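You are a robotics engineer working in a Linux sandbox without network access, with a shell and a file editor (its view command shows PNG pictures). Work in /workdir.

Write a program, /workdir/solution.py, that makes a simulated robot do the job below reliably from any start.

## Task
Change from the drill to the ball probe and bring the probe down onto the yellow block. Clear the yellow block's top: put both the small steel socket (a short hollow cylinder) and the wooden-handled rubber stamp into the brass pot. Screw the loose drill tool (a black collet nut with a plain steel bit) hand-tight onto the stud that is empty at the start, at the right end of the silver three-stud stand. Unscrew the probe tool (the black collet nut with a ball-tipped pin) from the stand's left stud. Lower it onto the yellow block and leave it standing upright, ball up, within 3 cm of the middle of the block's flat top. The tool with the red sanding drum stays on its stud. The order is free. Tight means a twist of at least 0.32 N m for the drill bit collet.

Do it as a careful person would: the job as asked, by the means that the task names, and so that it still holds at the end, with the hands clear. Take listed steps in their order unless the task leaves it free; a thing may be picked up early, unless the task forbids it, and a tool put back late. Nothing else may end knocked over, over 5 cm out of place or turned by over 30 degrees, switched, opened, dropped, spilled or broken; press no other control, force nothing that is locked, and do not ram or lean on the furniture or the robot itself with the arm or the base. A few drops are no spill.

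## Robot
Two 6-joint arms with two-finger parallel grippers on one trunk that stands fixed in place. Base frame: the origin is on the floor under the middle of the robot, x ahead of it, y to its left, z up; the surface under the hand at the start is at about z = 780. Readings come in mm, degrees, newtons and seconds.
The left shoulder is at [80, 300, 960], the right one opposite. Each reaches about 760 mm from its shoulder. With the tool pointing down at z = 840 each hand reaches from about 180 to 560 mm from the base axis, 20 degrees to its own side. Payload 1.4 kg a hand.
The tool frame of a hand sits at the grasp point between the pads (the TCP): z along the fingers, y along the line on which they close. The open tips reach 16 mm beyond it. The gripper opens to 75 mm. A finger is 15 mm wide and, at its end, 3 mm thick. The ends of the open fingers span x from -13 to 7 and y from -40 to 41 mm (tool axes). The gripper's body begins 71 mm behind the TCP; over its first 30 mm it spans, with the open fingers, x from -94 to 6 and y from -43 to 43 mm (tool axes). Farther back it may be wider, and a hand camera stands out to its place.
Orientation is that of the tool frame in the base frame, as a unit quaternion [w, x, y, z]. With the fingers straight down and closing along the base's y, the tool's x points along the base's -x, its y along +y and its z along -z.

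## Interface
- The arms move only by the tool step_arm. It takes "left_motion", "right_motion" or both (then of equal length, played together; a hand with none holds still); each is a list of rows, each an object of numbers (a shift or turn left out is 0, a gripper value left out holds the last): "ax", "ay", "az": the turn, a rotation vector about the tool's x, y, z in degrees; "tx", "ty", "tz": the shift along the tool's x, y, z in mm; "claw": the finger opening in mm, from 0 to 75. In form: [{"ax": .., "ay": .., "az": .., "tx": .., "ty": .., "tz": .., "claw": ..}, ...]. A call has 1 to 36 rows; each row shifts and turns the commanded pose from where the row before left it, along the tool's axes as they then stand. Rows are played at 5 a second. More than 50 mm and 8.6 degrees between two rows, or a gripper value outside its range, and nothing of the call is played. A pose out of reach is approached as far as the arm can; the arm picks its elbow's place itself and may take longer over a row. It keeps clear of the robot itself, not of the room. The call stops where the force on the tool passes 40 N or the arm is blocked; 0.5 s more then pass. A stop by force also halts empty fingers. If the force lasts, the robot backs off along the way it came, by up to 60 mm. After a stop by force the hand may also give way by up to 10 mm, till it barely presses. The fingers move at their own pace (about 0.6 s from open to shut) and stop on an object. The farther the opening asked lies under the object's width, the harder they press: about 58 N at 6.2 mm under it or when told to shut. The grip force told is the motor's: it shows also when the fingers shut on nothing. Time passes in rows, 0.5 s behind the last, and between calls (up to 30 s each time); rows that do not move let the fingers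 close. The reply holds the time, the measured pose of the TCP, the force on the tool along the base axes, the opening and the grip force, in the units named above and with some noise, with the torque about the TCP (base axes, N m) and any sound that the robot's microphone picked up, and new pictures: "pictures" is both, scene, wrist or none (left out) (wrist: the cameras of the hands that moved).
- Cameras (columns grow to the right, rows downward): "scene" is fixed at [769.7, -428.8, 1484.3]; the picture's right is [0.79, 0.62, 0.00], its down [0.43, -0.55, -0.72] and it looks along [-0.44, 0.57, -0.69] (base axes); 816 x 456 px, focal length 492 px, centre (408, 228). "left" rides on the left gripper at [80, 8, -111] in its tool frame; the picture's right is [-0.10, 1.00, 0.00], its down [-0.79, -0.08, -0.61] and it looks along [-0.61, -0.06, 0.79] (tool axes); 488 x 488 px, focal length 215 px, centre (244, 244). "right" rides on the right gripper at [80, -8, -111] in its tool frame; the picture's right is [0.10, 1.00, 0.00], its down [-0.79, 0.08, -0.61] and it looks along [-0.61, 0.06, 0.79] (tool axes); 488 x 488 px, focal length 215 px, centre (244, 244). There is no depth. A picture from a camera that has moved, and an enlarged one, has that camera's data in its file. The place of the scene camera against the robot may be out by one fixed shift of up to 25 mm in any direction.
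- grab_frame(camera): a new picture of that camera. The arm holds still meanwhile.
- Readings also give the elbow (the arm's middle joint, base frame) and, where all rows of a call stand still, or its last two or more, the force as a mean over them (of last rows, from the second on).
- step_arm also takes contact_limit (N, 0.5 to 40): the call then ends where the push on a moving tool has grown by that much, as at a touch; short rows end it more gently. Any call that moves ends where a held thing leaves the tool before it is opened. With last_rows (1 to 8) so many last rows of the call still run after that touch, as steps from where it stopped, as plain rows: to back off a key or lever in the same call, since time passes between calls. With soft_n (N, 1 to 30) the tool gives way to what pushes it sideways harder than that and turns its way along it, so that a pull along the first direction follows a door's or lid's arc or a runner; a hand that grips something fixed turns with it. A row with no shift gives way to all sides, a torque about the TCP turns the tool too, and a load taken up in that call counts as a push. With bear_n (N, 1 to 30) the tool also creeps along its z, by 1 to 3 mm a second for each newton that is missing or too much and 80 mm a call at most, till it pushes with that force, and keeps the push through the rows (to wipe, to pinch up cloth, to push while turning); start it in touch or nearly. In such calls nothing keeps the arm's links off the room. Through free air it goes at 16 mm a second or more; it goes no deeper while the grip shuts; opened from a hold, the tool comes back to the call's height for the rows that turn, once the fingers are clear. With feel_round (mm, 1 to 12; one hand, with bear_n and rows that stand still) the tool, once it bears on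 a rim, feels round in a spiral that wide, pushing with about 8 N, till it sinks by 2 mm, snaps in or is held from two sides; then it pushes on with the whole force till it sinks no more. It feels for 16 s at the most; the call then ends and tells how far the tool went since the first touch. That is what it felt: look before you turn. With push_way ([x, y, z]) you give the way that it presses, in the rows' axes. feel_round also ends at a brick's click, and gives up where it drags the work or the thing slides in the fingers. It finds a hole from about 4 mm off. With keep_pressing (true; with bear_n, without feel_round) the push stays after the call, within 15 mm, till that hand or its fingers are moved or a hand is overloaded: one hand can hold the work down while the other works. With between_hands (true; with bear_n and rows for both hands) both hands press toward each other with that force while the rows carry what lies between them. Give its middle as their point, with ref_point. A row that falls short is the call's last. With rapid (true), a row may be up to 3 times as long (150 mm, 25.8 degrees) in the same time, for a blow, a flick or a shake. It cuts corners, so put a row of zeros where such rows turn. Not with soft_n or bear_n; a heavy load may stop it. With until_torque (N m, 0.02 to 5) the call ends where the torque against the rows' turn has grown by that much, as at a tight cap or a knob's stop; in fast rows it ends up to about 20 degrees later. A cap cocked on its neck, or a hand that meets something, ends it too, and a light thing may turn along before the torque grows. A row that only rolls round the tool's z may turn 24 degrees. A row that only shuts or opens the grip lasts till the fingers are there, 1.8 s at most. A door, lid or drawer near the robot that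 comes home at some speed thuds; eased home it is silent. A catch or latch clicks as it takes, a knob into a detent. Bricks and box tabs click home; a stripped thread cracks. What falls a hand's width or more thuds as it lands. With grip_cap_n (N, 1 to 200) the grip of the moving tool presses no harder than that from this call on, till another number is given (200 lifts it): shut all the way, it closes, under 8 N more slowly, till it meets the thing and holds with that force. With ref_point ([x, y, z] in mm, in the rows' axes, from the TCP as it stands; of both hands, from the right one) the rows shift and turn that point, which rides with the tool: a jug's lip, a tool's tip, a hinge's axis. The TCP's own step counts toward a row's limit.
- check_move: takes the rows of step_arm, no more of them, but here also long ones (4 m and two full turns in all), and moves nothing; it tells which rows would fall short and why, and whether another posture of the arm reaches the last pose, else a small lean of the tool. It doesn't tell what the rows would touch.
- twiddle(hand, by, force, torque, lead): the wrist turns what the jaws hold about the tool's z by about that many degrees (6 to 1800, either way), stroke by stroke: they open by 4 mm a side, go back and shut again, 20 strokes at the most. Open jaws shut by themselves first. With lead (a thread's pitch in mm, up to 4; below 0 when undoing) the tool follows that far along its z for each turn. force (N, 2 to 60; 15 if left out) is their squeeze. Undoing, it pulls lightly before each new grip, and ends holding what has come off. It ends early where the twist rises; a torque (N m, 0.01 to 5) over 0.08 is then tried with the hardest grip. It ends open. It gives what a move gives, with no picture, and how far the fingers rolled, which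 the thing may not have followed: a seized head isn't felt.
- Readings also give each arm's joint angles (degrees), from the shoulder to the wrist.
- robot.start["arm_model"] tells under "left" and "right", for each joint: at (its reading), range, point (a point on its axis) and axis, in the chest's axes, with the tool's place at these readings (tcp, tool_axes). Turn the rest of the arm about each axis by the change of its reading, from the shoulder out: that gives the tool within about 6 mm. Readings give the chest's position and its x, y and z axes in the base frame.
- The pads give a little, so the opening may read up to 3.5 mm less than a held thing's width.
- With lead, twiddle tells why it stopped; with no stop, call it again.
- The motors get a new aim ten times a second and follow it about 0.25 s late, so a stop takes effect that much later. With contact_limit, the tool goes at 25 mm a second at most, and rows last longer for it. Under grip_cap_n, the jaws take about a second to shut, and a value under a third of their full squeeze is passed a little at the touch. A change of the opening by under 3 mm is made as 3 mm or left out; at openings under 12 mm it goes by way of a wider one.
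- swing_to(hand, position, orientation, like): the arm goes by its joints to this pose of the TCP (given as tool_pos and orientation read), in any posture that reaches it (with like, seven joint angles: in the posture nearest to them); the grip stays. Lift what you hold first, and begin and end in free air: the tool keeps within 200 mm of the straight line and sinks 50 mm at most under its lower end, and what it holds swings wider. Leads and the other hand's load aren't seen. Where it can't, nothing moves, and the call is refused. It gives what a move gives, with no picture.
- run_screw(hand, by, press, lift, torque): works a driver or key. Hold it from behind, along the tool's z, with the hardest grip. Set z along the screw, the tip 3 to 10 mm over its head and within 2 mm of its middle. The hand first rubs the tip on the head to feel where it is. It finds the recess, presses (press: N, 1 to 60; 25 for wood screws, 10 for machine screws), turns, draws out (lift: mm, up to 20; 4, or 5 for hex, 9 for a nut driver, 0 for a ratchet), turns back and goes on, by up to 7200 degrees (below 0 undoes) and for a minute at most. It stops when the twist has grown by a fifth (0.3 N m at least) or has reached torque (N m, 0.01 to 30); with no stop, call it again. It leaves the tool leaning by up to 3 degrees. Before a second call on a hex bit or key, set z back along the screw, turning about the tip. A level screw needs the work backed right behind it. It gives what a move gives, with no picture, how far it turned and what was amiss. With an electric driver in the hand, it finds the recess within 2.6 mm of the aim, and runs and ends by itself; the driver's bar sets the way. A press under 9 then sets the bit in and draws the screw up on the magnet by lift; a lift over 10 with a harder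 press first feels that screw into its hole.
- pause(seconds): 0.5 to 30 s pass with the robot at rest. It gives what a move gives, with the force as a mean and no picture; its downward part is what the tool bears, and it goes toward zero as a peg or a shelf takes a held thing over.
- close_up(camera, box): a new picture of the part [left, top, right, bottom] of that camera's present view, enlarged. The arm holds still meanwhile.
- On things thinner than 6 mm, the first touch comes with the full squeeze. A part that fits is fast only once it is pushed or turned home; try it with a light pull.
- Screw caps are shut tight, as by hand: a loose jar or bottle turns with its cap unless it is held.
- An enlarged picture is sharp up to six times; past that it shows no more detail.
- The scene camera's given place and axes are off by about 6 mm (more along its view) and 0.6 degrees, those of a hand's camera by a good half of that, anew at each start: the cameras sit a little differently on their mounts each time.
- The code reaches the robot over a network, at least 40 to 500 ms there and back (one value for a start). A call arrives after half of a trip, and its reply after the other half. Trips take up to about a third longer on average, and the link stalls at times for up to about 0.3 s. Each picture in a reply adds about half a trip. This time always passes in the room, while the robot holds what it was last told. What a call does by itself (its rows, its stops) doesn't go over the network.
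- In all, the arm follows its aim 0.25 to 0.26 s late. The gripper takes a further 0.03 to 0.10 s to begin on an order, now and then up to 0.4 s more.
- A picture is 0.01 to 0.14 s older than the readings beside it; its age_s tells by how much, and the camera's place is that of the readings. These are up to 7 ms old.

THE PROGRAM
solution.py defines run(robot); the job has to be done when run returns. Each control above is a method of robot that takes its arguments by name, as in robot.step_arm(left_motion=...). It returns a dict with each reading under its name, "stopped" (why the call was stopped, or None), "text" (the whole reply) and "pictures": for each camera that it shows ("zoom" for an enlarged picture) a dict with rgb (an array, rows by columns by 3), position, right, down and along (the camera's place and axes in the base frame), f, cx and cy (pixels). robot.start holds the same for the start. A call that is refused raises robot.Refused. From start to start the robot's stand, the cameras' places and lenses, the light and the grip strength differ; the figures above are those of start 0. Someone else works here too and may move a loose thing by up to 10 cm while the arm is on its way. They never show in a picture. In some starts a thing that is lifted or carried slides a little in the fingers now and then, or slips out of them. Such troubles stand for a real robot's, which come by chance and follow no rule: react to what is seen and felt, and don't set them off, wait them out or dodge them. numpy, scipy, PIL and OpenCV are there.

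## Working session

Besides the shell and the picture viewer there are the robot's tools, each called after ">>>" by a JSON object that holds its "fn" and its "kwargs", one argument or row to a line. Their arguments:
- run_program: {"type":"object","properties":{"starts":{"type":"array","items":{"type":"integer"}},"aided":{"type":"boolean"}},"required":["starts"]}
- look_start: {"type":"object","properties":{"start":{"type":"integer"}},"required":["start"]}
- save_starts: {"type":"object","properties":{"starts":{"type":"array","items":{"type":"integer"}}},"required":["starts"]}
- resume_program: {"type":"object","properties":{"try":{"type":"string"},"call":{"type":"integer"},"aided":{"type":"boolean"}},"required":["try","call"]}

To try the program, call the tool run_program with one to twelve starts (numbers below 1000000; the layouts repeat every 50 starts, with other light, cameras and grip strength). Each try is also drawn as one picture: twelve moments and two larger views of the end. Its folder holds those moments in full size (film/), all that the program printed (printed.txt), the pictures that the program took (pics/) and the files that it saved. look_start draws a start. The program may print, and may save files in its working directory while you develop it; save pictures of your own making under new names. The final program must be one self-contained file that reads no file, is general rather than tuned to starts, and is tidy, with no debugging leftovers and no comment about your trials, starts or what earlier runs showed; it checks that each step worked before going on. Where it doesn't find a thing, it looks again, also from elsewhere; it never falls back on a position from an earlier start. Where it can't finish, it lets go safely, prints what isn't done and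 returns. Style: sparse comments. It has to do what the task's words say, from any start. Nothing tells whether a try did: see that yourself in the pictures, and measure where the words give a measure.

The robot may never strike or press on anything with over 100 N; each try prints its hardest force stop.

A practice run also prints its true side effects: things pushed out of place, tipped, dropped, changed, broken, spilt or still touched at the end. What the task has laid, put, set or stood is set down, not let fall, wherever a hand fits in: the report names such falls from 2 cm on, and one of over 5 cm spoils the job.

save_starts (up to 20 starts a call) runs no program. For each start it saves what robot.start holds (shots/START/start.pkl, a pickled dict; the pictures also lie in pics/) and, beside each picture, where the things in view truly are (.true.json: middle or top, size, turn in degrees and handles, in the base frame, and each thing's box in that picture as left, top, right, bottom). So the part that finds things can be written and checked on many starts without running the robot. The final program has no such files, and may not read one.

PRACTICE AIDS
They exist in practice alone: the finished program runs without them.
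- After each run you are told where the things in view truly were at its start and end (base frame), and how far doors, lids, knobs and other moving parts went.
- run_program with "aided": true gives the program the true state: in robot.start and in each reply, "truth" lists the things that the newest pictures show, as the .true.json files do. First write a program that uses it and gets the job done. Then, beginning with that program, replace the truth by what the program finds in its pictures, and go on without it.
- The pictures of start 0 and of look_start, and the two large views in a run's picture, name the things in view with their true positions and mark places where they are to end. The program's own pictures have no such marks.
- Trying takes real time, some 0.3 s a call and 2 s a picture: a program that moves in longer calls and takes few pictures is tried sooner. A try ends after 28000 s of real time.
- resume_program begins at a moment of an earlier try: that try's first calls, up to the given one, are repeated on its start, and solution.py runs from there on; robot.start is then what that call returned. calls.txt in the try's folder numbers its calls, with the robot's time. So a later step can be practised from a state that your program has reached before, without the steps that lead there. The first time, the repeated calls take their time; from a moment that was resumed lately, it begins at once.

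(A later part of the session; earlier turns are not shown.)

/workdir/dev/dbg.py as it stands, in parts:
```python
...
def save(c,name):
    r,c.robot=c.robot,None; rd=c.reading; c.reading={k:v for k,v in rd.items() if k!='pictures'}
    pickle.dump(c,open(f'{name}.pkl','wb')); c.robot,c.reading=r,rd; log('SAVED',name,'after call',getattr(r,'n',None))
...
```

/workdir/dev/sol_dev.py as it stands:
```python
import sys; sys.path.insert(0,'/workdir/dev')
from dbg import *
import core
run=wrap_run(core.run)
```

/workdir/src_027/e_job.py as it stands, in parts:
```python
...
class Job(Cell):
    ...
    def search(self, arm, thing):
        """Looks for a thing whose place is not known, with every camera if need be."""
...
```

>>> {"fn": "run_program", "kwargs": {
  "starts": [48,49,50,51,52,53,54,55,56,57,58,59]
}}

```text
start 48: the program ran to its end; ended at 612 s after 382 calls; force stops 0; side effects: none; picture: runs/028_start48/film.png
truly, at the start (base frame, mm): socket middle [630.0, 144.0, 852.0], turned -90.0 degrees; brass oil pot middle [650.0, -120.0, 820.0], turned -90.0 degrees; rubber stamp middle [630.0, 78.0, 872.0], turned -90.0 degrees; right collet stud middle [450.0, -5.0, 809.0], turned -90.0 degrees; left collet stud middle [450.0, 165.0, 809.0], turned -90.0 degrees; ball probe collet middle [450.0, 165.0, 853.0], turned -90.0 degrees; yellow block top top [630.0, 110.0, 835.0], turned 0.0 degrees; sanding block middle [430.0, 480.0, 795.0], turned -80.0 degrees; sanding drum collet middle [450.0, 80.0, 853.0], turned -90.0 degrees; drill bit collet middle [540.0, -110.0, 817.0], turned -90.0 degrees; small yellow block middle [628.0, 110.0, 813.0], turned 0.0 degrees; sponge middle [430.0, 630.0, 796.0]; index card middle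 [560.0, 640.0, 781.0], turned -95.0 degrees; molded cover middle [730.0, 570.0, 797.0], turned -86.0 degrees
truly, at the end (base frame, mm): socket middle [678.0, -116.0, 798.0], turned -127.0 degrees; brass oil pot middle [654.0, -123.0, 820.0], turned -90.0 degrees; rubber stamp middle [643.0, -129.0, 841.0], turned -105.0 degrees; right collet stud middle [450.0, -5.0, 809.0], turned -90.0 degrees; left collet stud middle [450.0, 165.0, 809.0], turned -90.0 degrees; ball probe collet middle [633.0, 110.0, 873.0], turned -37.0 degrees; yellow block top top [630.0, 110.0, 835.0], turned 0.0 degrees; sanding block middle [430.0, 480.0, 795.0], turned -80.0 degrees; sanding drum collet middle [450.0, 80.0, 853.0], turned -90.0 degrees; sponge middle [430.0, 630.0, 796.0]; drill bit collet middle [450.0, -5.0, 853.0], turned -17.0 degrees; index card middle [560.0, 640.0, 781.0], turned -95.0 degrees

start 49: the program ran to its end; ended at 659 s after 375 calls; force stops 0; side effects: none; picture: runs/028_start49/film.png
truly, at the start (base frame, mm): socket middle [630.0, 144.0, 852.0], turned -90.0 degrees; brass oil pot middle [650.0, -120.0, 820.0], turned -90.0 degrees; rubber stamp middle [630.0, 78.0, 872.0], turned -90.0 degrees; right collet stud middle [450.0, -5.0, 809.0], turned -90.0 degrees; left collet stud middle [450.0, 165.0, 809.0], turned -90.0 degrees; ball probe collet middle [450.0, 165.0, 853.0], turned -90.0 degrees; yellow block top top [630.0, 110.0, 835.0], turned 0.0 degrees; sanding block middle [430.0, 480.0, 795.0], turned -80.0 degrees; sanding drum collet middle [450.0, 80.0, 853.0], turned -90.0 degrees; drill bit collet middle [540.0, -110.0, 817.0], turned -90.0 degrees; small yellow block middle [628.0, 110.0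, 813.0], turned 0.0 degrees; sponge middle [430.0, 630.0, 796.0]; index card middle [560.0, 640.0, 781.0], turned -95.0 degrees; molded cover middle [730.0, 570.0, 797.0], turned -86.0 degrees
truly, at the end (base frame, mm): socket middle [667.0, -131.0, 792.0], turned 169.0 degrees; brass oil pot middle [656.0, -120.0, 820.0], turned -89.0 degrees; rubber stamp middle [655.0, -121.0, 844.0], turned -107.0 degrees; right collet stud middle [450.0, -5.0, 809.0], turned -90.0 degrees; left collet stud middle [450.0, 165.0, 809.0], turned -90.0 degrees; ball probe collet middle [635.0, 111.0, 873.0], turned -18.0 degrees; yellow block top top [630.0, 110.0, 835.0], turned 0.0 degrees; sanding block middle [430.0, 480.0, 795.0], turned -80.0 degrees; sanding drum collet middle [450.0, 80.0, 853.0], turned -90.0 degrees; sponge middle [430.0, 630.0, 796.0]; drill bit collet middle [450.0, -5.0, 853.0], turned -8.0 degrees; index card middle [560.0, 640.0, 781.0], turned -95.0 degrees; small yellow block middle [628.0, 110.0, 813.0], turned 0.0 degrees

start 50: the program ran to its end; ended at 715 s after 366 calls; force stops 0; side effects: none; picture: runs/028_start50/film.png
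truly, at the start (base frame, mm): socket middle [580.0, 144.0, 852.0], turned -90.0 degrees; brass oil pot middle [600.0, -120.0, 820.0], turned -90.0 degrees; rubber stamp middle [580.0, 78.0, 872.0], turned -90.0 degrees; right collet stud middle [400.0, -5.0, 809.0], turned -90.0 degrees; left collet stud middle [400.0, 165.0, 809.0], turned -90.0 degrees; ball probe collet middle [400.0, 165.0, 853.0], turned -90.0 degrees; yellow block top top [580.0, 110.0, 835.0], turned 0.0 degrees; sanding block middle [380.0, 480.0, 795.0], turned -80.0 degrees; sanding drum collet middle [400.0, 80.0, 853.0], turned -90.0 degrees; drill bit collet middle [490.0, -110.0, 817.0], turned -90.0 degrees; small yellow block middle [578.0, 110.0, 813.0], turned 0.0 degrees; sponge middle [380.0, 630.0, 796.0]; index card middle [510.0, 640.0, 781.0], turned -95.0 degrees; molded cover middle [680.0, 570.0, 797.0], turned -86.0 degrees; scrap tin middle [800.0, 350.0, 818.0], turned -90.0 degrees
truly, at the end (base frame, mm): socket middle [625.0, -109.0, 798.0], turned -118.0 degrees; brass oil pot middle [605.0, -121.0, 820.0], turned -91.0 degrees; rubber stamp middle [594.0, -127.0, 842.0], turned -108.0 degrees; right collet stud middle [400.0, -5.0, 809.0], turned -90.0 degrees; left collet stud middle [400.0, 165.0, 809.0], turned -90.0 degrees; ball probe collet middle [585.0, 110.0, 873.0], turned -19.0 degrees; yellow block top top [580.0, 110.0, 835.0], turned 0.0 degrees; sanding block middle [380.0, 480.0, 795.0], turned -80.0 degrees; sanding drum collet middle [400.0, 80.0, 853.0], turned -90.0 degrees; sponge middle [380.0, 630.0, 796.0]; drill bit collet middle [400.0, -5.0, 853.0], turned -9.0 degrees; index card middle [510.0, 640.0, 781.0], turned -95.0 degrees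; small yellow block middle [578.0, 110.0, 813.0], turned 0.0 degrees

start 51: the program ran to its end; ended at 757 s after 388 calls; force stops 0; side effects: none; picture: runs/028_start51/film.png
truly, at the start (base frame, mm): socket middle [680.0, 144.0, 852.0], turned -90.0 degrees; brass oil pot middle [700.0, -120.0, 820.0], turned -90.0 degrees; rubber stamp middle [680.0, 78.0, 872.0], turned -90.0 degrees; right collet stud middle [500.0, -5.0, 809.0], turned -90.0 degrees; left collet stud middle [500.0, 165.0, 809.0], turned -90.0 degrees; ball probe collet middle [500.0, 165.0, 853.0], turned -90.0 degrees; yellow block top top [680.0, 110.0, 835.0], turned 0.0 degrees; sanding block middle [480.0, 480.0, 795.0], turned -80.0 degrees; sanding drum collet middle [500.0, 80.0, 853.0], turned -90.0 degrees; drill bit collet middle [590.0, -110.0, 817.0], turned -90.0 degrees; small yellow block middle [678.0, 110.0, 813.0], turned 0.0 degrees; sponge middle [480.0, 630.0, 796.0]; index card middle [610.0, 640.0, 781.0], turned -95.0 degrees
truly, at the end (base frame, mm): socket middle [738.0, -106.0, 798.0], turned -121.0 degrees; brass oil pot middle [716.0, -116.0, 820.0], turned -82.0 degrees; rubber stamp middle [705.0, -122.0, 841.0], turned -133.0 degrees; right collet stud middle [500.0, -5.0, 809.0], turned -90.0 degrees; left collet stud middle [500.0, 165.0, 809.0], turned -90.0 degrees; ball probe collet middle [685.0, 106.0, 873.0], turned -35.0 degrees; yellow block top top [680.0, 110.0, 835.0], turned 0.0 degrees; sanding block middle [480.0, 480.0, 795.0], turned -80.0 degrees; sponge middle [480.0, 630.0, 796.0]; sanding drum collet middle [500.0, 80.0, 853.0], turned -90.0 degrees; drill bit collet middle [500.0, -5.0,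 853.0], turned -15.0 degrees

start 52: the program ran to its end; ended at 608 s after 373 calls; force stops 0; side effects: none; picture: runs/028_start52/film.png
truly, at the start (base frame, mm): socket middle [630.0, 94.0, 852.0], turned -90.0 degrees; brass oil pot middle [650.0, -170.0, 820.0], turned -90.0 degrees; rubber stamp middle [630.0, 28.0, 872.0], turned -90.0 degrees; right collet stud middle [450.0, -55.0, 809.0], turned -90.0 degrees; left collet stud middle [450.0, 115.0, 809.0], turned -90.0 degrees; ball probe collet middle [450.0, 115.0, 853.0], turned -90.0 degrees; yellow block top top [630.0, 60.0, 835.0], turned 0.0 degrees; sanding block middle [430.0, 430.0, 795.0], turned -80.0 degrees; drill bit collet middle [540.0, -160.0, 817.0], turned -90.0 degrees; sanding drum collet middle [450.0, 30.0, 853.0], turned -90.0 degrees; sponge middle [430.0, 580.0, 796.0]; small yellow block middle [628.0, 60.0, 813.0], turned 0.0 degrees; index card middle [560.0, 590.0, 781.0], turned -95.0 degrees; molded cover middle [730.0, 520.0, 797.0], turned -86.0 degrees
truly, at the end (base frame, mm): socket middle [647.0, -154.0, 793.0], turned -157.0 degrees; brass oil pot middle [653.0, -170.0, 820.0], turned -90.0 degrees; rubber stamp middle [652.0, -170.0, 845.0], turned -106.0 degrees; right collet stud middle [450.0, -55.0, 809.0], turned -90.0 degrees; left collet stud middle [450.0, 115.0, 809.0], turned -90.0 degrees; ball probe collet middle [638.0, 58.0, 873.0], turned -75.0 degrees; yellow block top top [630.0, 60.0, 835.0], turned 0.0 degrees; drill bit collet middle [450.0, -55.0, 853.0], turned -16.0 degrees; sanding drum collet middle [450.0, 30.0, 853.0], turned -90.0 degrees

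start 53: the program ran to its end; ended at 653 s after 399 calls; force stops 0; side effects: none; picture: runs/028_start53/film.png
truly, at the start (base frame, mm): socket middle [630.0, 194.0, 852.0], turned -90.0 degrees; brass oil pot middle [650.0, -70.0, 820.0], turned -90.0 degrees; rubber stamp middle [630.0, 128.0, 872.0], turned -90.0 degrees; right collet stud middle [450.0, 45.0, 809.0], turned -90.0 degrees; left collet stud middle [450.0, 215.0, 809.0], turned -90.0 degrees; ball probe collet middle [450.0, 215.0, 853.0], turned -90.0 degrees; yellow block top top [630.0, 160.0, 835.0], turned 0.0 degrees; sanding drum collet middle [450.0, 130.0, 853.0], turned -90.0 degrees; sanding block middle [430.0, 530.0, 795.0], turned -80.0 degrees; small yellow block middle [628.0, 160.0, 813.0], turned 0.0 degrees; drill bit collet middle [540.0, -60.0, 817.0], turned -90.0 degrees; sponge middle [430.0, 680.0, 796.0]; index card middle [560.0, 690.0, 781.0], turned -95.0 degrees; plastic offcut middle [825.0, 400.0, 786.0], turned -90.0 degrees
truly, at the end (base frame, mm): socket middle [680.0, -57.0, 798.0], turned -101.0 degrees; brass oil pot middle [658.0, -66.0, 820.0], turned -90.0 degrees; rubber stamp middle [645.0, -70.0, 842.0], turned -132.0 degrees; right collet stud middle [450.0, 45.0, 809.0], turned -90.0 degrees; left collet stud middle [450.0, 215.0, 809.0], turned -90.0 degrees; ball probe collet middle [636.0, 160.0, 873.0], turned -21.0 degrees; yellow block top top [630.0, 160.0, 835.0], turned 0.0 degrees; sanding block middle [430.0, 530.0, 795.0], turned -80.0 degrees; sanding drum collet middle [450.0, 130.0, 853.0], turned -90.0 degrees; drill bit collet middle [450.0, 45.0, 853.0], turned -18.0 degrees; sponge middle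 [430.0, 680.0, 796.0]; small yellow block middle [628.0, 160.0, 813.0], turned 0.0 degrees

start 54: the program ran to its end; ended at 643 s after 366 calls; force stops 0; side effects: none; picture: runs/028_start54/film.png
truly, at the start (base frame, mm): socket middle [630.0, 144.0, 852.0], turned -90.0 degrees; brass oil pot middle [650.0, -120.0, 820.0], turned -90.0 degrees; rubber stamp middle [630.0, 78.0, 872.0], turned -90.0 degrees; right collet stud middle [450.0, -5.0, 809.0], turned -90.0 degrees; left collet stud middle [450.0, 165.0, 809.0], turned -90.0 degrees; ball probe collet middle [450.0, 165.0, 853.0], turned -90.0 degrees; yellow block top top [630.0, 110.0, 835.0], turned 0.0 degrees; sanding block middle [430.0, 480.0, 795.0], turned -80.0 degrees; sanding drum collet middle [450.0, 80.0, 853.0], turned -90.0 degrees; drill bit collet middle [540.0, -110.0, 817.0], turned -90.0 degrees; small yellow block middle [628.0, 110.0, 813.0], turned 0.0 degrees; index card middle [560.0, 640.0, 781.0], turned -95.0 degrees; molded cover middle [730.0, 570.0, 797.0], turned -86.0 degrees
truly, at the end (base frame, mm): socket middle [679.0, -113.0, 798.0], turned -127.0 degrees; brass oil pot middle [656.0, -119.0, 820.0], turned -90.0 degrees; rubber stamp middle [645.0, -124.0, 842.0], turned -105.0 degrees; right collet stud middle [450.0, -5.0, 809.0], turned -90.0 degrees; left collet stud middle [450.0, 165.0, 809.0], turned -90.0 degrees; ball probe collet middle [634.0, 106.0, 873.0], turned -109.0 degrees; yellow block top top [630.0, 110.0, 835.0], turned 0.0 degrees; sanding drum collet middle [450.0, 80.0, 853.0], turned -90.0 degrees; drill bit collet middle [450.0, -5.0, 853.0], turned -8.0 degrees

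start 55: the program ran to its end; ended at 564 s after 352 calls; force stops 0; side effects: none; picture: runs/028_start55/film.png
truly, at the start (base frame, mm): socket middle [580.0, 144.0, 852.0], turned -90.0 degrees; brass oil pot middle [600.0, -120.0, 820.0], turned -90.0 degrees; rubber stamp middle [580.0, 78.0, 872.0], turned -90.0 degrees; right collet stud middle [400.0, -5.0, 809.0], turned -90.0 degrees; left collet stud middle [400.0, 165.0, 809.0], turned -90.0 degrees; ball probe collet middle [400.0, 165.0, 853.0], turned -90.0 degrees; yellow block top top [580.0, 110.0, 835.0], turned 0.0 degrees; sanding block middle [380.0, 480.0, 795.0], turned -80.0 degrees; sanding drum collet middle [400.0, 80.0, 853.0], turned -90.0 degrees; drill bit collet middle [490.0, -110.0, 817.0], turned -90.0 degrees; small yellow block middle [578.0, 110.0, 813.0], turned 0.0 degrees; sponge middle [380.0, 630.0, 796.0]; index card middle [510.0, 640.0, 781.0], turned -95.0 degrees; molded cover middle [680.0, 570.0, 797.0], turned -86.0 degrees; scrap tin middle [800.0, 350.0, 818.0], turned -90.0 degrees
truly, at the end (base frame, mm): socket middle [626.0, -115.0, 798.0], turned -102.0 degrees; brass oil pot middle [606.0, -121.0, 820.0], turned -91.0 degrees; rubber stamp middle [593.0, -124.0, 843.0], turned -107.0 degrees; right collet stud middle [400.0, -5.0, 809.0], turned -90.0 degrees; left collet stud middle [400.0, 165.0, 809.0], turned -90.0 degrees; ball probe collet middle [580.0, 113.0, 873.0], turned -26.0 degrees; yellow block top top [580.0, 110.0, 835.0], turned 0.0 degrees; sanding block middle [380.0, 480.0, 795.0], turned -80.0 degrees; sanding drum collet middle [400.0, 80.0, 853.0], turned -90.0 degrees; sponge middle [380.0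, 630.0, 796.0]; drill bit collet middle [400.0, -5.0, 853.0], turned -16.0 degrees; index card middle [510.0, 640.0, 781.0], turned -95.0 degrees; small yellow block middle [578.0, 110.0, 813.0], turned 0.0 degrees

start 56: the program ran to its end; ended at 685 s after 390 calls; force stops 0; side effects: none; picture: runs/028_start56/film.png
truly, at the start (base frame, mm): socket middle [680.0, 144.0, 852.0], turned -90.0 degrees; brass oil pot middle [700.0, -120.0, 820.0], turned -90.0 degrees; rubber stamp middle [680.0, 78.0, 872.0], turned -90.0 degrees; right collet stud middle [500.0, -5.0, 809.0], turned -90.0 degrees; left collet stud middle [500.0, 165.0, 809.0], turned -90.0 degrees; ball probe collet middle [500.0, 165.0, 853.0], turned -90.0 degrees; yellow block top top [680.0, 110.0, 835.0], turned 0.0 degrees; sanding block middle [480.0, 480.0, 795.0], turned -80.0 degrees; sanding drum collet middle [500.0, 80.0, 853.0], turned -90.0 degrees; drill bit collet middle [590.0, -110.0, 817.0], turned -90.0 degrees; small yellow block middle [678.0, 110.0, 813.0], turned 0.0 degrees; sponge middle [480.0, 630.0, 796.0]; index card middle [610.0, 640.0, 781.0], turned -95.0 degrees
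truly, at the end (base frame, mm): socket middle [734.0, -112.0, 798.0], turned -141.0 degrees; brass oil pot middle [711.0, -116.0, 820.0], turned -91.0 degrees; rubber stamp middle [704.0, -117.0, 847.0], turned -132.0 degrees; right collet stud middle [500.0, -5.0, 809.0], turned -90.0 degrees; left collet stud middle [500.0, 165.0, 809.0], turned -90.0 degrees; ball probe collet middle [683.0, 108.0, 873.0], turned -34.0 degrees; yellow block top top [680.0, 110.0, 835.0], turned 0.0 degrees; sanding block middle [480.0, 480.0, 795.0], turned -80.0 degrees; sponge middle [480.0, 630.0, 796.0]; sanding drum collet middle [500.0, 80.0, 853.0], turned -90.0 degrees; drill bit collet middle [500.0, -5.0, 853.0], turned -11.0 degrees

start 57: the program ran to its end; ended at 564 s after 353 calls; force stops 0; side effects: none; picture: runs/028_start57/film.png
truly, at the start (base frame, mm): socket middle [630.0, 94.0, 852.0], turned -90.0 degrees; brass oil pot middle [650.0, -170.0, 820.0], turned -90.0 degrees; rubber stamp middle [630.0, 28.0, 872.0], turned -90.0 degrees; right collet stud middle [450.0, -55.0, 809.0], turned -90.0 degrees; left collet stud middle [450.0, 115.0, 809.0], turned -90.0 degrees; ball probe collet middle [450.0, 115.0, 853.0], turned -90.0 degrees; yellow block top top [630.0, 60.0, 835.0], turned 0.0 degrees; sanding block middle [430.0, 430.0, 795.0], turned -80.0 degrees; drill bit collet middle [540.0, -160.0, 817.0], turned -90.0 degrees; sanding drum collet middle [450.0, 30.0, 853.0], turned -90.0 degrees; sponge middle [430.0, 580.0, 796.0]; small yellow block middle [628.0, 60.0, 813.0], turned 0.0 degrees; index card middle [560.0, 590.0, 781.0], turned -95.0 degrees; molded cover middle [730.0, 520.0, 797.0],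 turned -86.0 degrees; marker pen middle [400.0, 730.0, 789.0], turned -85.0 degrees
truly, at the end (base frame, mm): socket middle [679.0, -167.0, 798.0], turned -150.0 degrees; brass oil pot middle [655.0, -170.0, 820.0], turned -89.0 degrees; rubber stamp middle [649.0, -169.0, 845.0], turned -105.0 degrees; right collet stud middle [450.0, -55.0, 809.0], turned -90.0 degrees; left collet stud middle [450.0, 115.0, 809.0], turned -90.0 degrees; ball probe collet middle [638.0, 60.0, 873.0], turned -109.0 degrees; yellow block top top [630.0, 60.0, 835.0], turned 0.0 degrees; sanding block middle [430.0, 430.0, 795.0], turned -80.0 degrees; sponge middle [430.0, 580.0, 796.0]; sanding drum collet middle [450.0, 30.0, 853.0], turned -90.0 degrees; drill bit collet middle [450.0, -55.0, 853.0], turned -16.0 degrees; index card middle [560.0, 590.0, 781.0], turned -95.0 degrees; marker pen middle [400.0, 730.0, 789.0], turned -85.0 degrees

start 58: the program ran to its end; ended at 747 s after 393 calls; force stops 0; side effects: none; picture: runs/028_start58/film.png
truly, at the start (base frame, mm): socket middle [630.0, 194.0, 852.0], turned -90.0 degrees; brass oil pot middle [650.0, -70.0, 820.0], turned -90.0 degrees; rubber stamp middle [630.0, 128.0, 872.0], turned -90.0 degrees; right collet stud middle [450.0, 45.0, 809.0], turned -90.0 degrees; left collet stud middle [450.0, 215.0, 809.0], turned -90.0 degrees; ball probe collet middle [450.0, 215.0, 853.0], turned -90.0 degrees; yellow block top top [630.0, 160.0, 835.0], turned 0.0 degrees; sanding drum collet middle [450.0, 130.0, 853.0], turned -90.0 degrees; sanding block middle [430.0, 530.0, 795.0], turned -80.0 degrees; small yellow block middle [628.0, 160.0, 813.0], turned 0.0 degrees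; drill bit collet middle [540.0, -60.0, 817.0], turned -90.0 degrees; sponge middle [430.0, 680.0, 796.0]; index card middle [560.0, 690.0, 781.0], turned -95.0 degrees
truly, at the end (base frame, mm): socket middle [671.0, -65.0, 798.0], turned -172.0 degrees; brass oil pot middle [653.0, -70.0, 820.0], turned -89.0 degrees; rubber stamp middle [640.0, -73.0, 844.0], turned -138.0 degrees; right collet stud middle [450.0, 45.0, 809.0], turned -90.0 degrees; left collet stud middle [450.0, 215.0, 809.0], turned -90.0 degrees; ball probe collet middle [634.0, 162.0, 873.0], turned -17.0 degrees; yellow block top top [630.0, 160.0, 835.0], turned 0.0 degrees; sanding block middle [430.0, 530.0, 795.0], turned -80.0 degrees; sanding drum collet middle [450.0, 130.0, 853.0], turned -90.0 degrees; sponge middle [430.0, 680.0, 796.0]; drill bit collet middle [450.0, 45.0, 853.0], turned -20.0 degrees; small yellow block middle [628.0, 160.0, 813.0], turned 0.0 degrees

start 59: the program ran to its end; ended at 606 s after 359 calls; force stops 0; side effects: none; picture: runs/028_start59/film.png
truly, at the start (base frame, mm): socket middle [630.0, 144.0, 852.0], turned -90.0 degrees; brass oil pot middle [650.0, -120.0, 820.0], turned -90.0 degrees; rubber stamp middle [630.0, 78.0, 872.0], turned -90.0 degrees; right collet stud middle [450.0, -5.0, 809.0], turned -90.0 degrees; left collet stud middle [450.0, 165.0, 809.0], turned -90.0 degrees; ball probe collet middle [450.0, 165.0, 853.0], turned -90.0 degrees; yellow block top top [630.0, 110.0, 835.0], turned 0.0 degrees; sanding block middle [430.0, 480.0, 795.0], turned -80.0 degrees; sanding drum collet middle [450.0, 80.0, 853.0], turned -90.0 degrees; drill bit collet middle [540.0, -110.0, 817.0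], turned -90.0 degrees; small yellow block middle [628.0, 110.0, 813.0], turned 0.0 degrees; sponge middle [430.0, 630.0, 796.0]; index card middle [560.0, 640.0, 781.0], turned -95.0 degrees; molded cover middle [730.0, 570.0, 797.0], turned -86.0 degrees
truly, at the end (base frame, mm): socket middle [675.0, -113.0, 798.0], turned -119.0 degrees; brass oil pot middle [654.0, -119.0, 820.0], turned -90.0 degrees; rubber stamp middle [643.0, -125.0, 843.0], turned -103.0 degrees; right collet stud middle [450.0, -5.0, 809.0], turned -90.0 degrees; left collet stud middle [450.0, 165.0, 809.0], turned -90.0 degrees; ball probe collet middle [636.0, 108.0, 873.0], turned -27.0 degrees; yellow block top top [630.0, 110.0, 835.0], turned 0.0 degrees; sanding block middle [430.0, 480.0, 795.0], turned -80.0 degrees; sanding drum collet middle [450.0, 80.0, 853.0], turned -90.0 degrees; sponge middle [430.0, 630.0, 796.0]; drill bit collet middle [450.0, -5.0, 853.0], turned -15.0 degrees; index card middle [560.0, 640.0, 781.0], turned -95.0 degrees
```

```bash
cd /workdir; for d in runs/028_start*; do echo $d "$(cat $d/printed.txt | head -3)"; done; ls runs/028_start48 runs/028_start48/film; head -5 runs/028_start48/calls.txt; cat dev/mont.py; ls runs | sed 's/_.*//' | uniq -c | tr '\n' ' '
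```

```text
runs/028_start48 
runs/028_start49 
runs/028_start50 
runs/028_start51 
runs/028_start52 
runs/028_start53 
runs/028_start54 
runs/028_start55 
runs/028_start56 
runs/028_start57 
runs/028_start58 
runs/028_start59 
runs/028_start48:
calls.txt
film
film.png
pics
printed.txt
solution.py

runs/028_start48/film:
00_0s.png
01_25s.png
02_60s.png
03_82s.png
04_109s.png
05_140s.png
06_190s.png
07_241s.png
08_307s.png
09_379s.png
10_499s.png
11_612s.png
1 0.2 s close_up
2 1.6 s step_arm
3 4.4 s step_arm
4 4.5 s grab_frame
5 5.8 s pause
import sys
from PIL import Image, ImageDraw
def mont(files,out,cols=4,w=None):
    ims=[Image.open(f).convert('RGB') for f in files]
    if w: ims=[i.resize((w,int(i.height*w/i.width)),Image.LANCZOS) for i in ims]
    W=max(i.width for i in ims);H=max(i.height for i in ims)
    cols=min(cols,len(ims))
    M=Image.new('RGB',(W*cols,H*((len(ims)+cols-1)//cols)))
    for k,(i,f) in enumerate(zip(ims,files)):
        ImageDraw.Draw(i).text((3,3),f.split('/')[-1][:-4],fill=(0,255,255))
        M.paste(i,((k%cols)*W,(k//cols)*H))
    M.save(out,quality=90)
if __name__=='__main__':
    mont(sys.argv[3:],'/workdir/pics/v.jpg',int(sys.argv[1]),int(sys.argv[2]) or None)
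      1 002       1 004       2 005       1 006       2 007       1 008       1 009       1 010       1 011       1 012       1 013       1 014       1 015       1 016       2 017       2 018       6 019      12 020       1 021       1 022       1 023      12 024       6 025      12 026      12 027      12 028 
```

```bash
cd /workdir; cat shots/0/pics/*scene.true.json 2>/dev/null | head -c 2500; ls shots shots/0; grep -n -A22 "X> tighten" runs/027_start40/log.txt | cut -c1-200
```

```text
{"time_s": 0.0, "things": [{"name": "socket", "centre": [580.0, 144.0, 852.0], "size": [19.0, 18.0, 28.0], "yaw": -90.0, "tilt": 4, "foot_top_z": [838.0, 867.0], "box": [520, 245, 532, 263]}, {"name": "brass oil pot", "centre": [600.0, -120.0, 820.0], "size": [84.0, 82.0, 80.0], "yaw": -90.0, "tilt": 0, "foot_top_z": [780.0, 860.0], "box": [417, 339, 478, 416]}, {"name": "rubber stamp", "centre": [580.0, 78.0, 872.0], "size": [62.0, 32.0, 78.0], "yaw": -90.0, "tilt": 4, "foot_top_z": [831.0, 914.0], "handles": [[580.0, 76.0, 894.0]], "box": [489, 250, 523, 298]}, {"name": "right collet stud", "centre": [400.0, -5.0, 809.0], "size": [30.0, 30.0, 26.0], "yaw": -90.0, "tilt": 0, "foot_top_z": [796.0, 822.0], "box": [382, 261, 399, 283]}, {"name": "left collet stud", "centre": [400.0, 165.0, 809.0], "size": [30.0, 30.0, 26.0], "yaw": -90.0, "tilt": 0, "foot_top_z": [796.0, 822.0], "box": [438, 222, 453, 231]}, {"name": "ball probe collet", "centre": [400.0, 165.0, 853.0], "size": [42.0, 42.0, 74.0], "yaw": -90.0, "tilt": 0, "foot_top_z": [816.0, 890.0], "box": [436, 189, 458, 225]}, {"name": "yellow block top", "top": [580.0, 110.0, 835.0], "size": [80.0, 100.0], "yaw": 0.0}, {"name": "sanding block", "centre": [380.0, 480.0, 795.0], "size": [110.0, 62.0, 30.0], "yaw": -80.0, "tilt": 0,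 "foot_top_z": [780.0, 810.0], "box": [498, 140, 536, 172]}, {"name": "sanding drum collet", "centre": [400.0, 80.0, 853.0], "size": [42.0, 42.0, 74.0], "yaw": -90.0, "tilt": 0, "foot_top_z": [816.0, 890.0], "box": [409, 209, 432, 250]}, {"name": "drill bit collet", "centre": [490.0, -110.0, 817.0], "size": [42.0, 42.0, 74.0], "yaw": -90.0, "tilt": 0, "foot_top_z": [780.0, 854.0], "box": [379, 321, 405, 359]}, {"name": "small yellow block", "centre": [578.0, 110.0, 813.0], "size": [228.0, 317.0, 66.0], "yaw": 0.0, "tilt": 0, "foot_top_z": [780.0, 846.0], "box": [418, 224, 590, 349]}, {"name": "sponge", "centre": [380.0, 630.0, 796.0], "corners": [[416.0, 670.0, 783.0], [357.0, 679.0, 783.0], [344.0, 590.0, 797.0], [403.0, 581.0, 783.0]], "top_z": 812.0, "box": [529, 115, 566, 141]}, {"name": "index card", "centre": [510.0, 640.0, 781.0], "size": [127.0, 76.0, 2.0], "yaw": -95.0, "tilt": 0, "foot_top_z": [780.0, 782.0], "box": [566, 130, 620, 164]}, {"name": "molded cover", "centre": [680.0, 570.0, 797.0], "size": [150.0, 100.0, 34.0], "yaw": -86.0, "tilt": 0, "foot_top_z": [780.0, 814.0], "box": [627, 155, 688, 208]}, {"name": "scrap tin", "centre": [800.0, 350.0, 818.0], "size"shots:
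0
1
10
11
12
13
14
15
16
17
18
19
2
20
21
22
23
24
25
26
27
28
29
3
30
31
32
33
34
35
36
37
38
39
4
5
6
7
8
9

shots/0:
pics
start.pkl
169:X> tighten
170-#122 t=252.6 step_arm r n=1   p=[451.3, -8.0, 838.4] F=[10.4, 7.1, 0.8] M=[-0.24, 0.65, 0.37] w=41.2 g=52.0
171-#123 t=253.5 step_arm r n=1   p=[451.3, -8.1, 838.3] F=[8.3, 4.4, 0.0] M=[-0.16, 0.49, 0.51] w=41.2 g=51.9
172-#124 t=254.5 step_arm r n=1   p=[450.3, -7.0, 838.1] F=[3.8, 1.2, 0.1] M=[-0.05, 0.47, 0.59] w=41.2 g=52.4
173-#125 t=255.4 step_arm r n=1   p=[450.8, -7.6, 838.0] F=[5.6, 0.9, 0.6] M=[0.09, -0.14, 0.57] w=41.2 g=52.1
174-#126 t=256.4 step_arm r n=1   p=[450.3, -6.8, 838.2] F=[3.9, 1.2, -2.3] M=[0.16, -0.04, 0.66] w=41.2 g=52.2
175-#127 t=257.4 step_arm r n=1   p=[450.1, -6.9, 838.0] F=[5.9, 2.7, -1.6] M=[-0.06, 0.37, 0.67] w=41.2 g=52.3
176-X< tighten 1.0
177-#128 t=258.7 step_arm r n=2 [59.5]  p=[448.8, -7.7, 837.9] F=[3.9, 2.2, 0.5] M=[0.06, -0.03, 0.1] w=59.2 g=0.1
178-#129 t=260.6 step_arm r n=6   p=[446.2, -9.9, 916.0] F=[-0.2, -1.3, -1.4] M=[0.05, 0.01, 0.07] w=59.2 g=0.1
179-#130 close_up {'camera': 'right', 'box': [171, 107, 311, 248]}
180-#131 t=262.5 pause r n=0  {'seconds': 0.7} p=[446.3, -9.8, 916.0] F=[-1.0, -0.7, -1.0] M=[0.06, 0.0, 0.05] w=59.2 g=0.2
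181-#132 close_up {'camera': 'right', 'box': [171, 107, 311, 248]}
182-   detect[33] drill tool [456.3  -4.3 817.4] [ 0.   0.  -0.3] share 0.93 0.3s
183-X> let_go
184-X> put_in_pot socket
185-X> search brass pot
186-X> search socket
187-X> pass_over socket
188-X> carry socket
189-X> pick socket
190-#133 t=269.1 step_arm r n=17   p=[285.6, -359.8, 985.7] F=[3.5, 0.2, 2.1] M=[0.07, -0.01, 0.1] w=59.2 g=0.0
191-#134 t=272.9 step_arm l n=15 [39.8]  p=[626.4, 147.8, 887.5] F=[-10.1, 3.1, -1.1] M=[-0.03, 0.11, -0.04] w=40.0 g=0.1
```

```bash
cd /workdir/dev; cat > twist.py <<'E'
import sys,glob,re,numpy as np
for f in sorted(glob.glob(f'/workdir/runs/{sys.argv[1]}_start*/log.txt')):
    L=open(f).read().split('\n'); mz=lambda l: float(re.search(r'M=\[[^,]+, [^,]+, ([^\]]+)\]',l)[1])
    free=[mz(l) for l in L if 'until_torque' in l and 'STOP' not in l]
    end=max(i for i,l in enumerate(L) if l.startswith('X< tighten')); start=max(i for i,l in enumerate(L[:end]) if l.startswith('X> tighten'))
    t=[mz(l) for l in L[start+1:end] if l.startswith('#')]
    print(f.split('/')[-2],'free strokes',len(free),'median %.2f max %.2f'%(np.median(free),max(free)),'tighten',t,'net >= %.2f'%(min(t[-2:])-max(free)))
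E
python3 twist.py 027; python3 twist.py 026
```

```text
027_start26 free strokes 11 median 0.10 max 0.12 tighten [0.32, 0.45, 0.54, 0.61, 0.71, 0.64] net >= 0.52
027_start28 free strokes 11 median 0.11 max 0.18 tighten [0.31, 0.37, 0.52, 0.57, 0.58, 0.65, 0.71] net >= 0.47
027_start34 free strokes 11 median 0.10 max 0.18 tighten [0.4, 0.48, 0.5, 0.55, 0.61, 0.57, 0.64, 0.76] net >= 0.46
027_start39 free strokes 11 median 0.08 max 0.15 tighten [0.39, 0.39, 0.49, 0.49, 0.62, 0.64] net >= 0.47
027_start40 free strokes 12 median 0.11 max 0.15 tighten [0.37, 0.51, 0.59, 0.57, 0.66, 0.67] net >= 0.51
027_start41 free strokes 11 median 0.11 max 0.15 tighten [0.26, 0.29, 0.38, 0.46, 0.53, 0.59, 0.58, 0.66, 0.63] net >= 0.48
027_start42 free strokes 11 median 0.10 max 0.14 tighten [0.49, 0.41, 0.53, 0.52, 0.63, 0.6, 0.63, 1.0] net >= 0.49
027_start43 free strokes 11 median 0.12 max 0.14 tighten [0.34, 0.4, 0.41, 0.53, 0.63, 0.69] net >= 0.49
027_start44 free strokes 12 median 0.10 max 0.37 tighten [0.4, 0.6, 0.53, 0.62, 0.64] net >= 0.25
027_start45 free strokes 11 median 0.13 max 0.18 tighten [0.44, 0.5, 0.55, 0.6, 0.64, 0.64] net >= 0.46
027_start46 free strokes 12 median 0.10 max 0.20 tighten [0.36, 0.51, 0.52, 0.65, 0.68] net >= 0.45
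027_start47 free strokes 11 median 0.11 max 0.14 tighten [0.37, 0.47, 0.45, 0.57, 0.66, 0.72] net >= 0.52
026_start26 free strokes 11 median 0.08 max 0.12 tighten [0.39, 0.47, 0.53, 0.57, 0.64, 0.69] net >= 0.52
026_start28 free strokes 11 median 0.11 max 0.16 tighten [0.35, 0.36, 0.41, 0.51, 0.53, 0.61, 0.64, 0.68] net >= 0.48
026_start29 free strokes 11 median 0.07 max 0.14 tighten [0.35, 0.48, 0.52, 0.54, 0.66, 0.62] net >= 0.48
026_start30 free strokes 11 median 0.10 max 0.16 tighten [0.29, 0.44, 0.46, 0.51, 0.59, 0.63, 0.62] net >= 0.46
026_start31 free strokes 11 median 0.10 max 0.13 tighten [0.31, 0.47, 0.49, 0.56, 0.6, 0.63, 0.42, 0.64, 0.75] net >= 0.51
026_start32 free strokes 11 median 0.13 max 0.15 tighten [0.37, 0.46, 0.5, 0.56, 0.56, 0.61, 0.67, 0.69] net >= 0.52
026_start33 free strokes 11 median 0.12 max 0.17 tighten [0.33, 0.48, 0.48, 0.45, 0.6, 0.7, 0.62] net >= 0.45
026_start34 free strokes 11 median 0.13 max 0.16 tighten [0.43, 0.52, 0.53, 0.61, 0.6, 0.69, 0.89] net >= 0.53
026_start35 free strokes 11 median 0.13 max 0.16 tighten [0.44, 0.5, 0.64, 0.6, 0.69, 0.89] net >= 0.53
026_start36 free strokes 11 median 0.12 max 0.15 tighten [0.45, 0.4, 0.53, 0.52, 0.59, 0.71, 0.63] net >= 0.48
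026_start37 free strokes 11 median 0.10 max 0.14 tighten [0.27, 0.4, 0.47, 0.45, 0.59, 0.66, 0.67] net >= 0.52
026_start38 free strokes 11 median 0.11 max 0.15 tighten [0.39, 0.46, 0.56, 0.61, 0.61, 0.68, 0.7] net >= 0.53
```

```bash
cd /workdir/dev; python3 - <<'E'
from PIL import Image, ImageDraw
import glob
fs=sorted(glob.glob('/workdir/runs/028_start*/film/11_*.png'))
M=Image.new('RGB',(4*400,3*300))
for k,f in enumerate(fs):
    im=Image.open(f).convert('RGB'); print(im.size,end=' ')
    w,h=im.size; c=im.crop((int(w*.40),int(h*.3),int(w*.88),int(h*.3+w*.36))).resize((400,300),Image.LANCZOS)
    ImageDraw.Draw(c).text((3,3),f.split('/')[3],fill=(0,255,255)); M.paste(c,(k%4*400,k//4*300))
M.save('/workdir/pics/v.jpg',quality=90)
E
```

```text
(640, 400) (640, 400) (640, 400) (640, 400) (640, 400) (640, 400) (640, 400) (640, 400) (640, 400) (640, 400) (640, 400) (640, 400) 
```

View /workdir/pics/v.jpg

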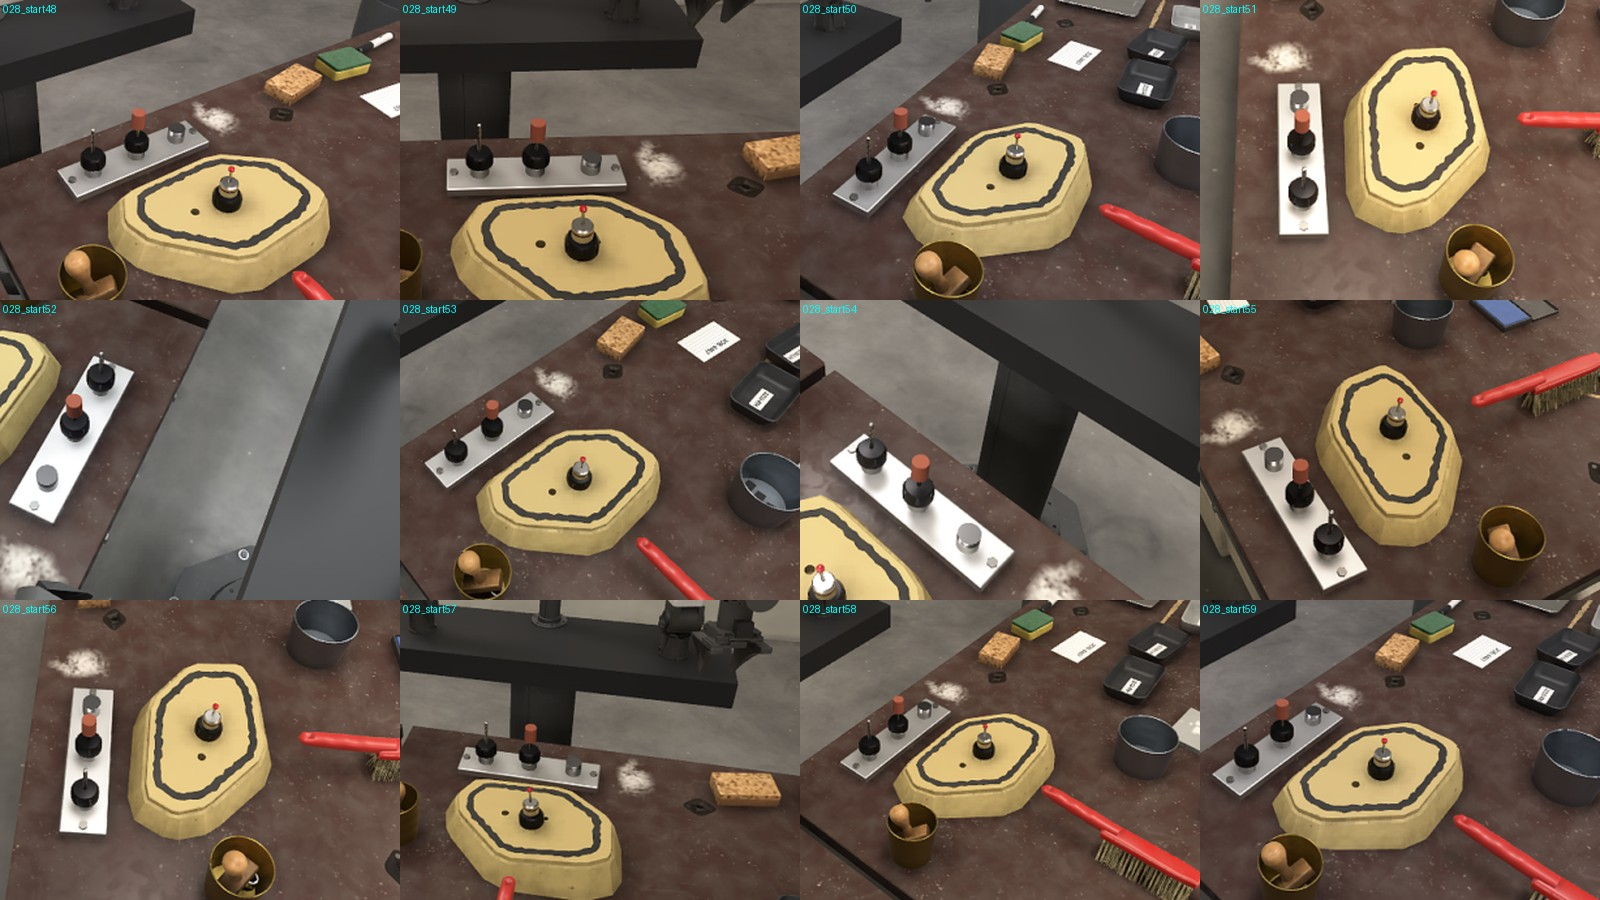

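```bash
cd /workdir; cp solution.py dev/final_028.py; cp dev/sol_dev.py solution.py
```

```text
(no output)
```

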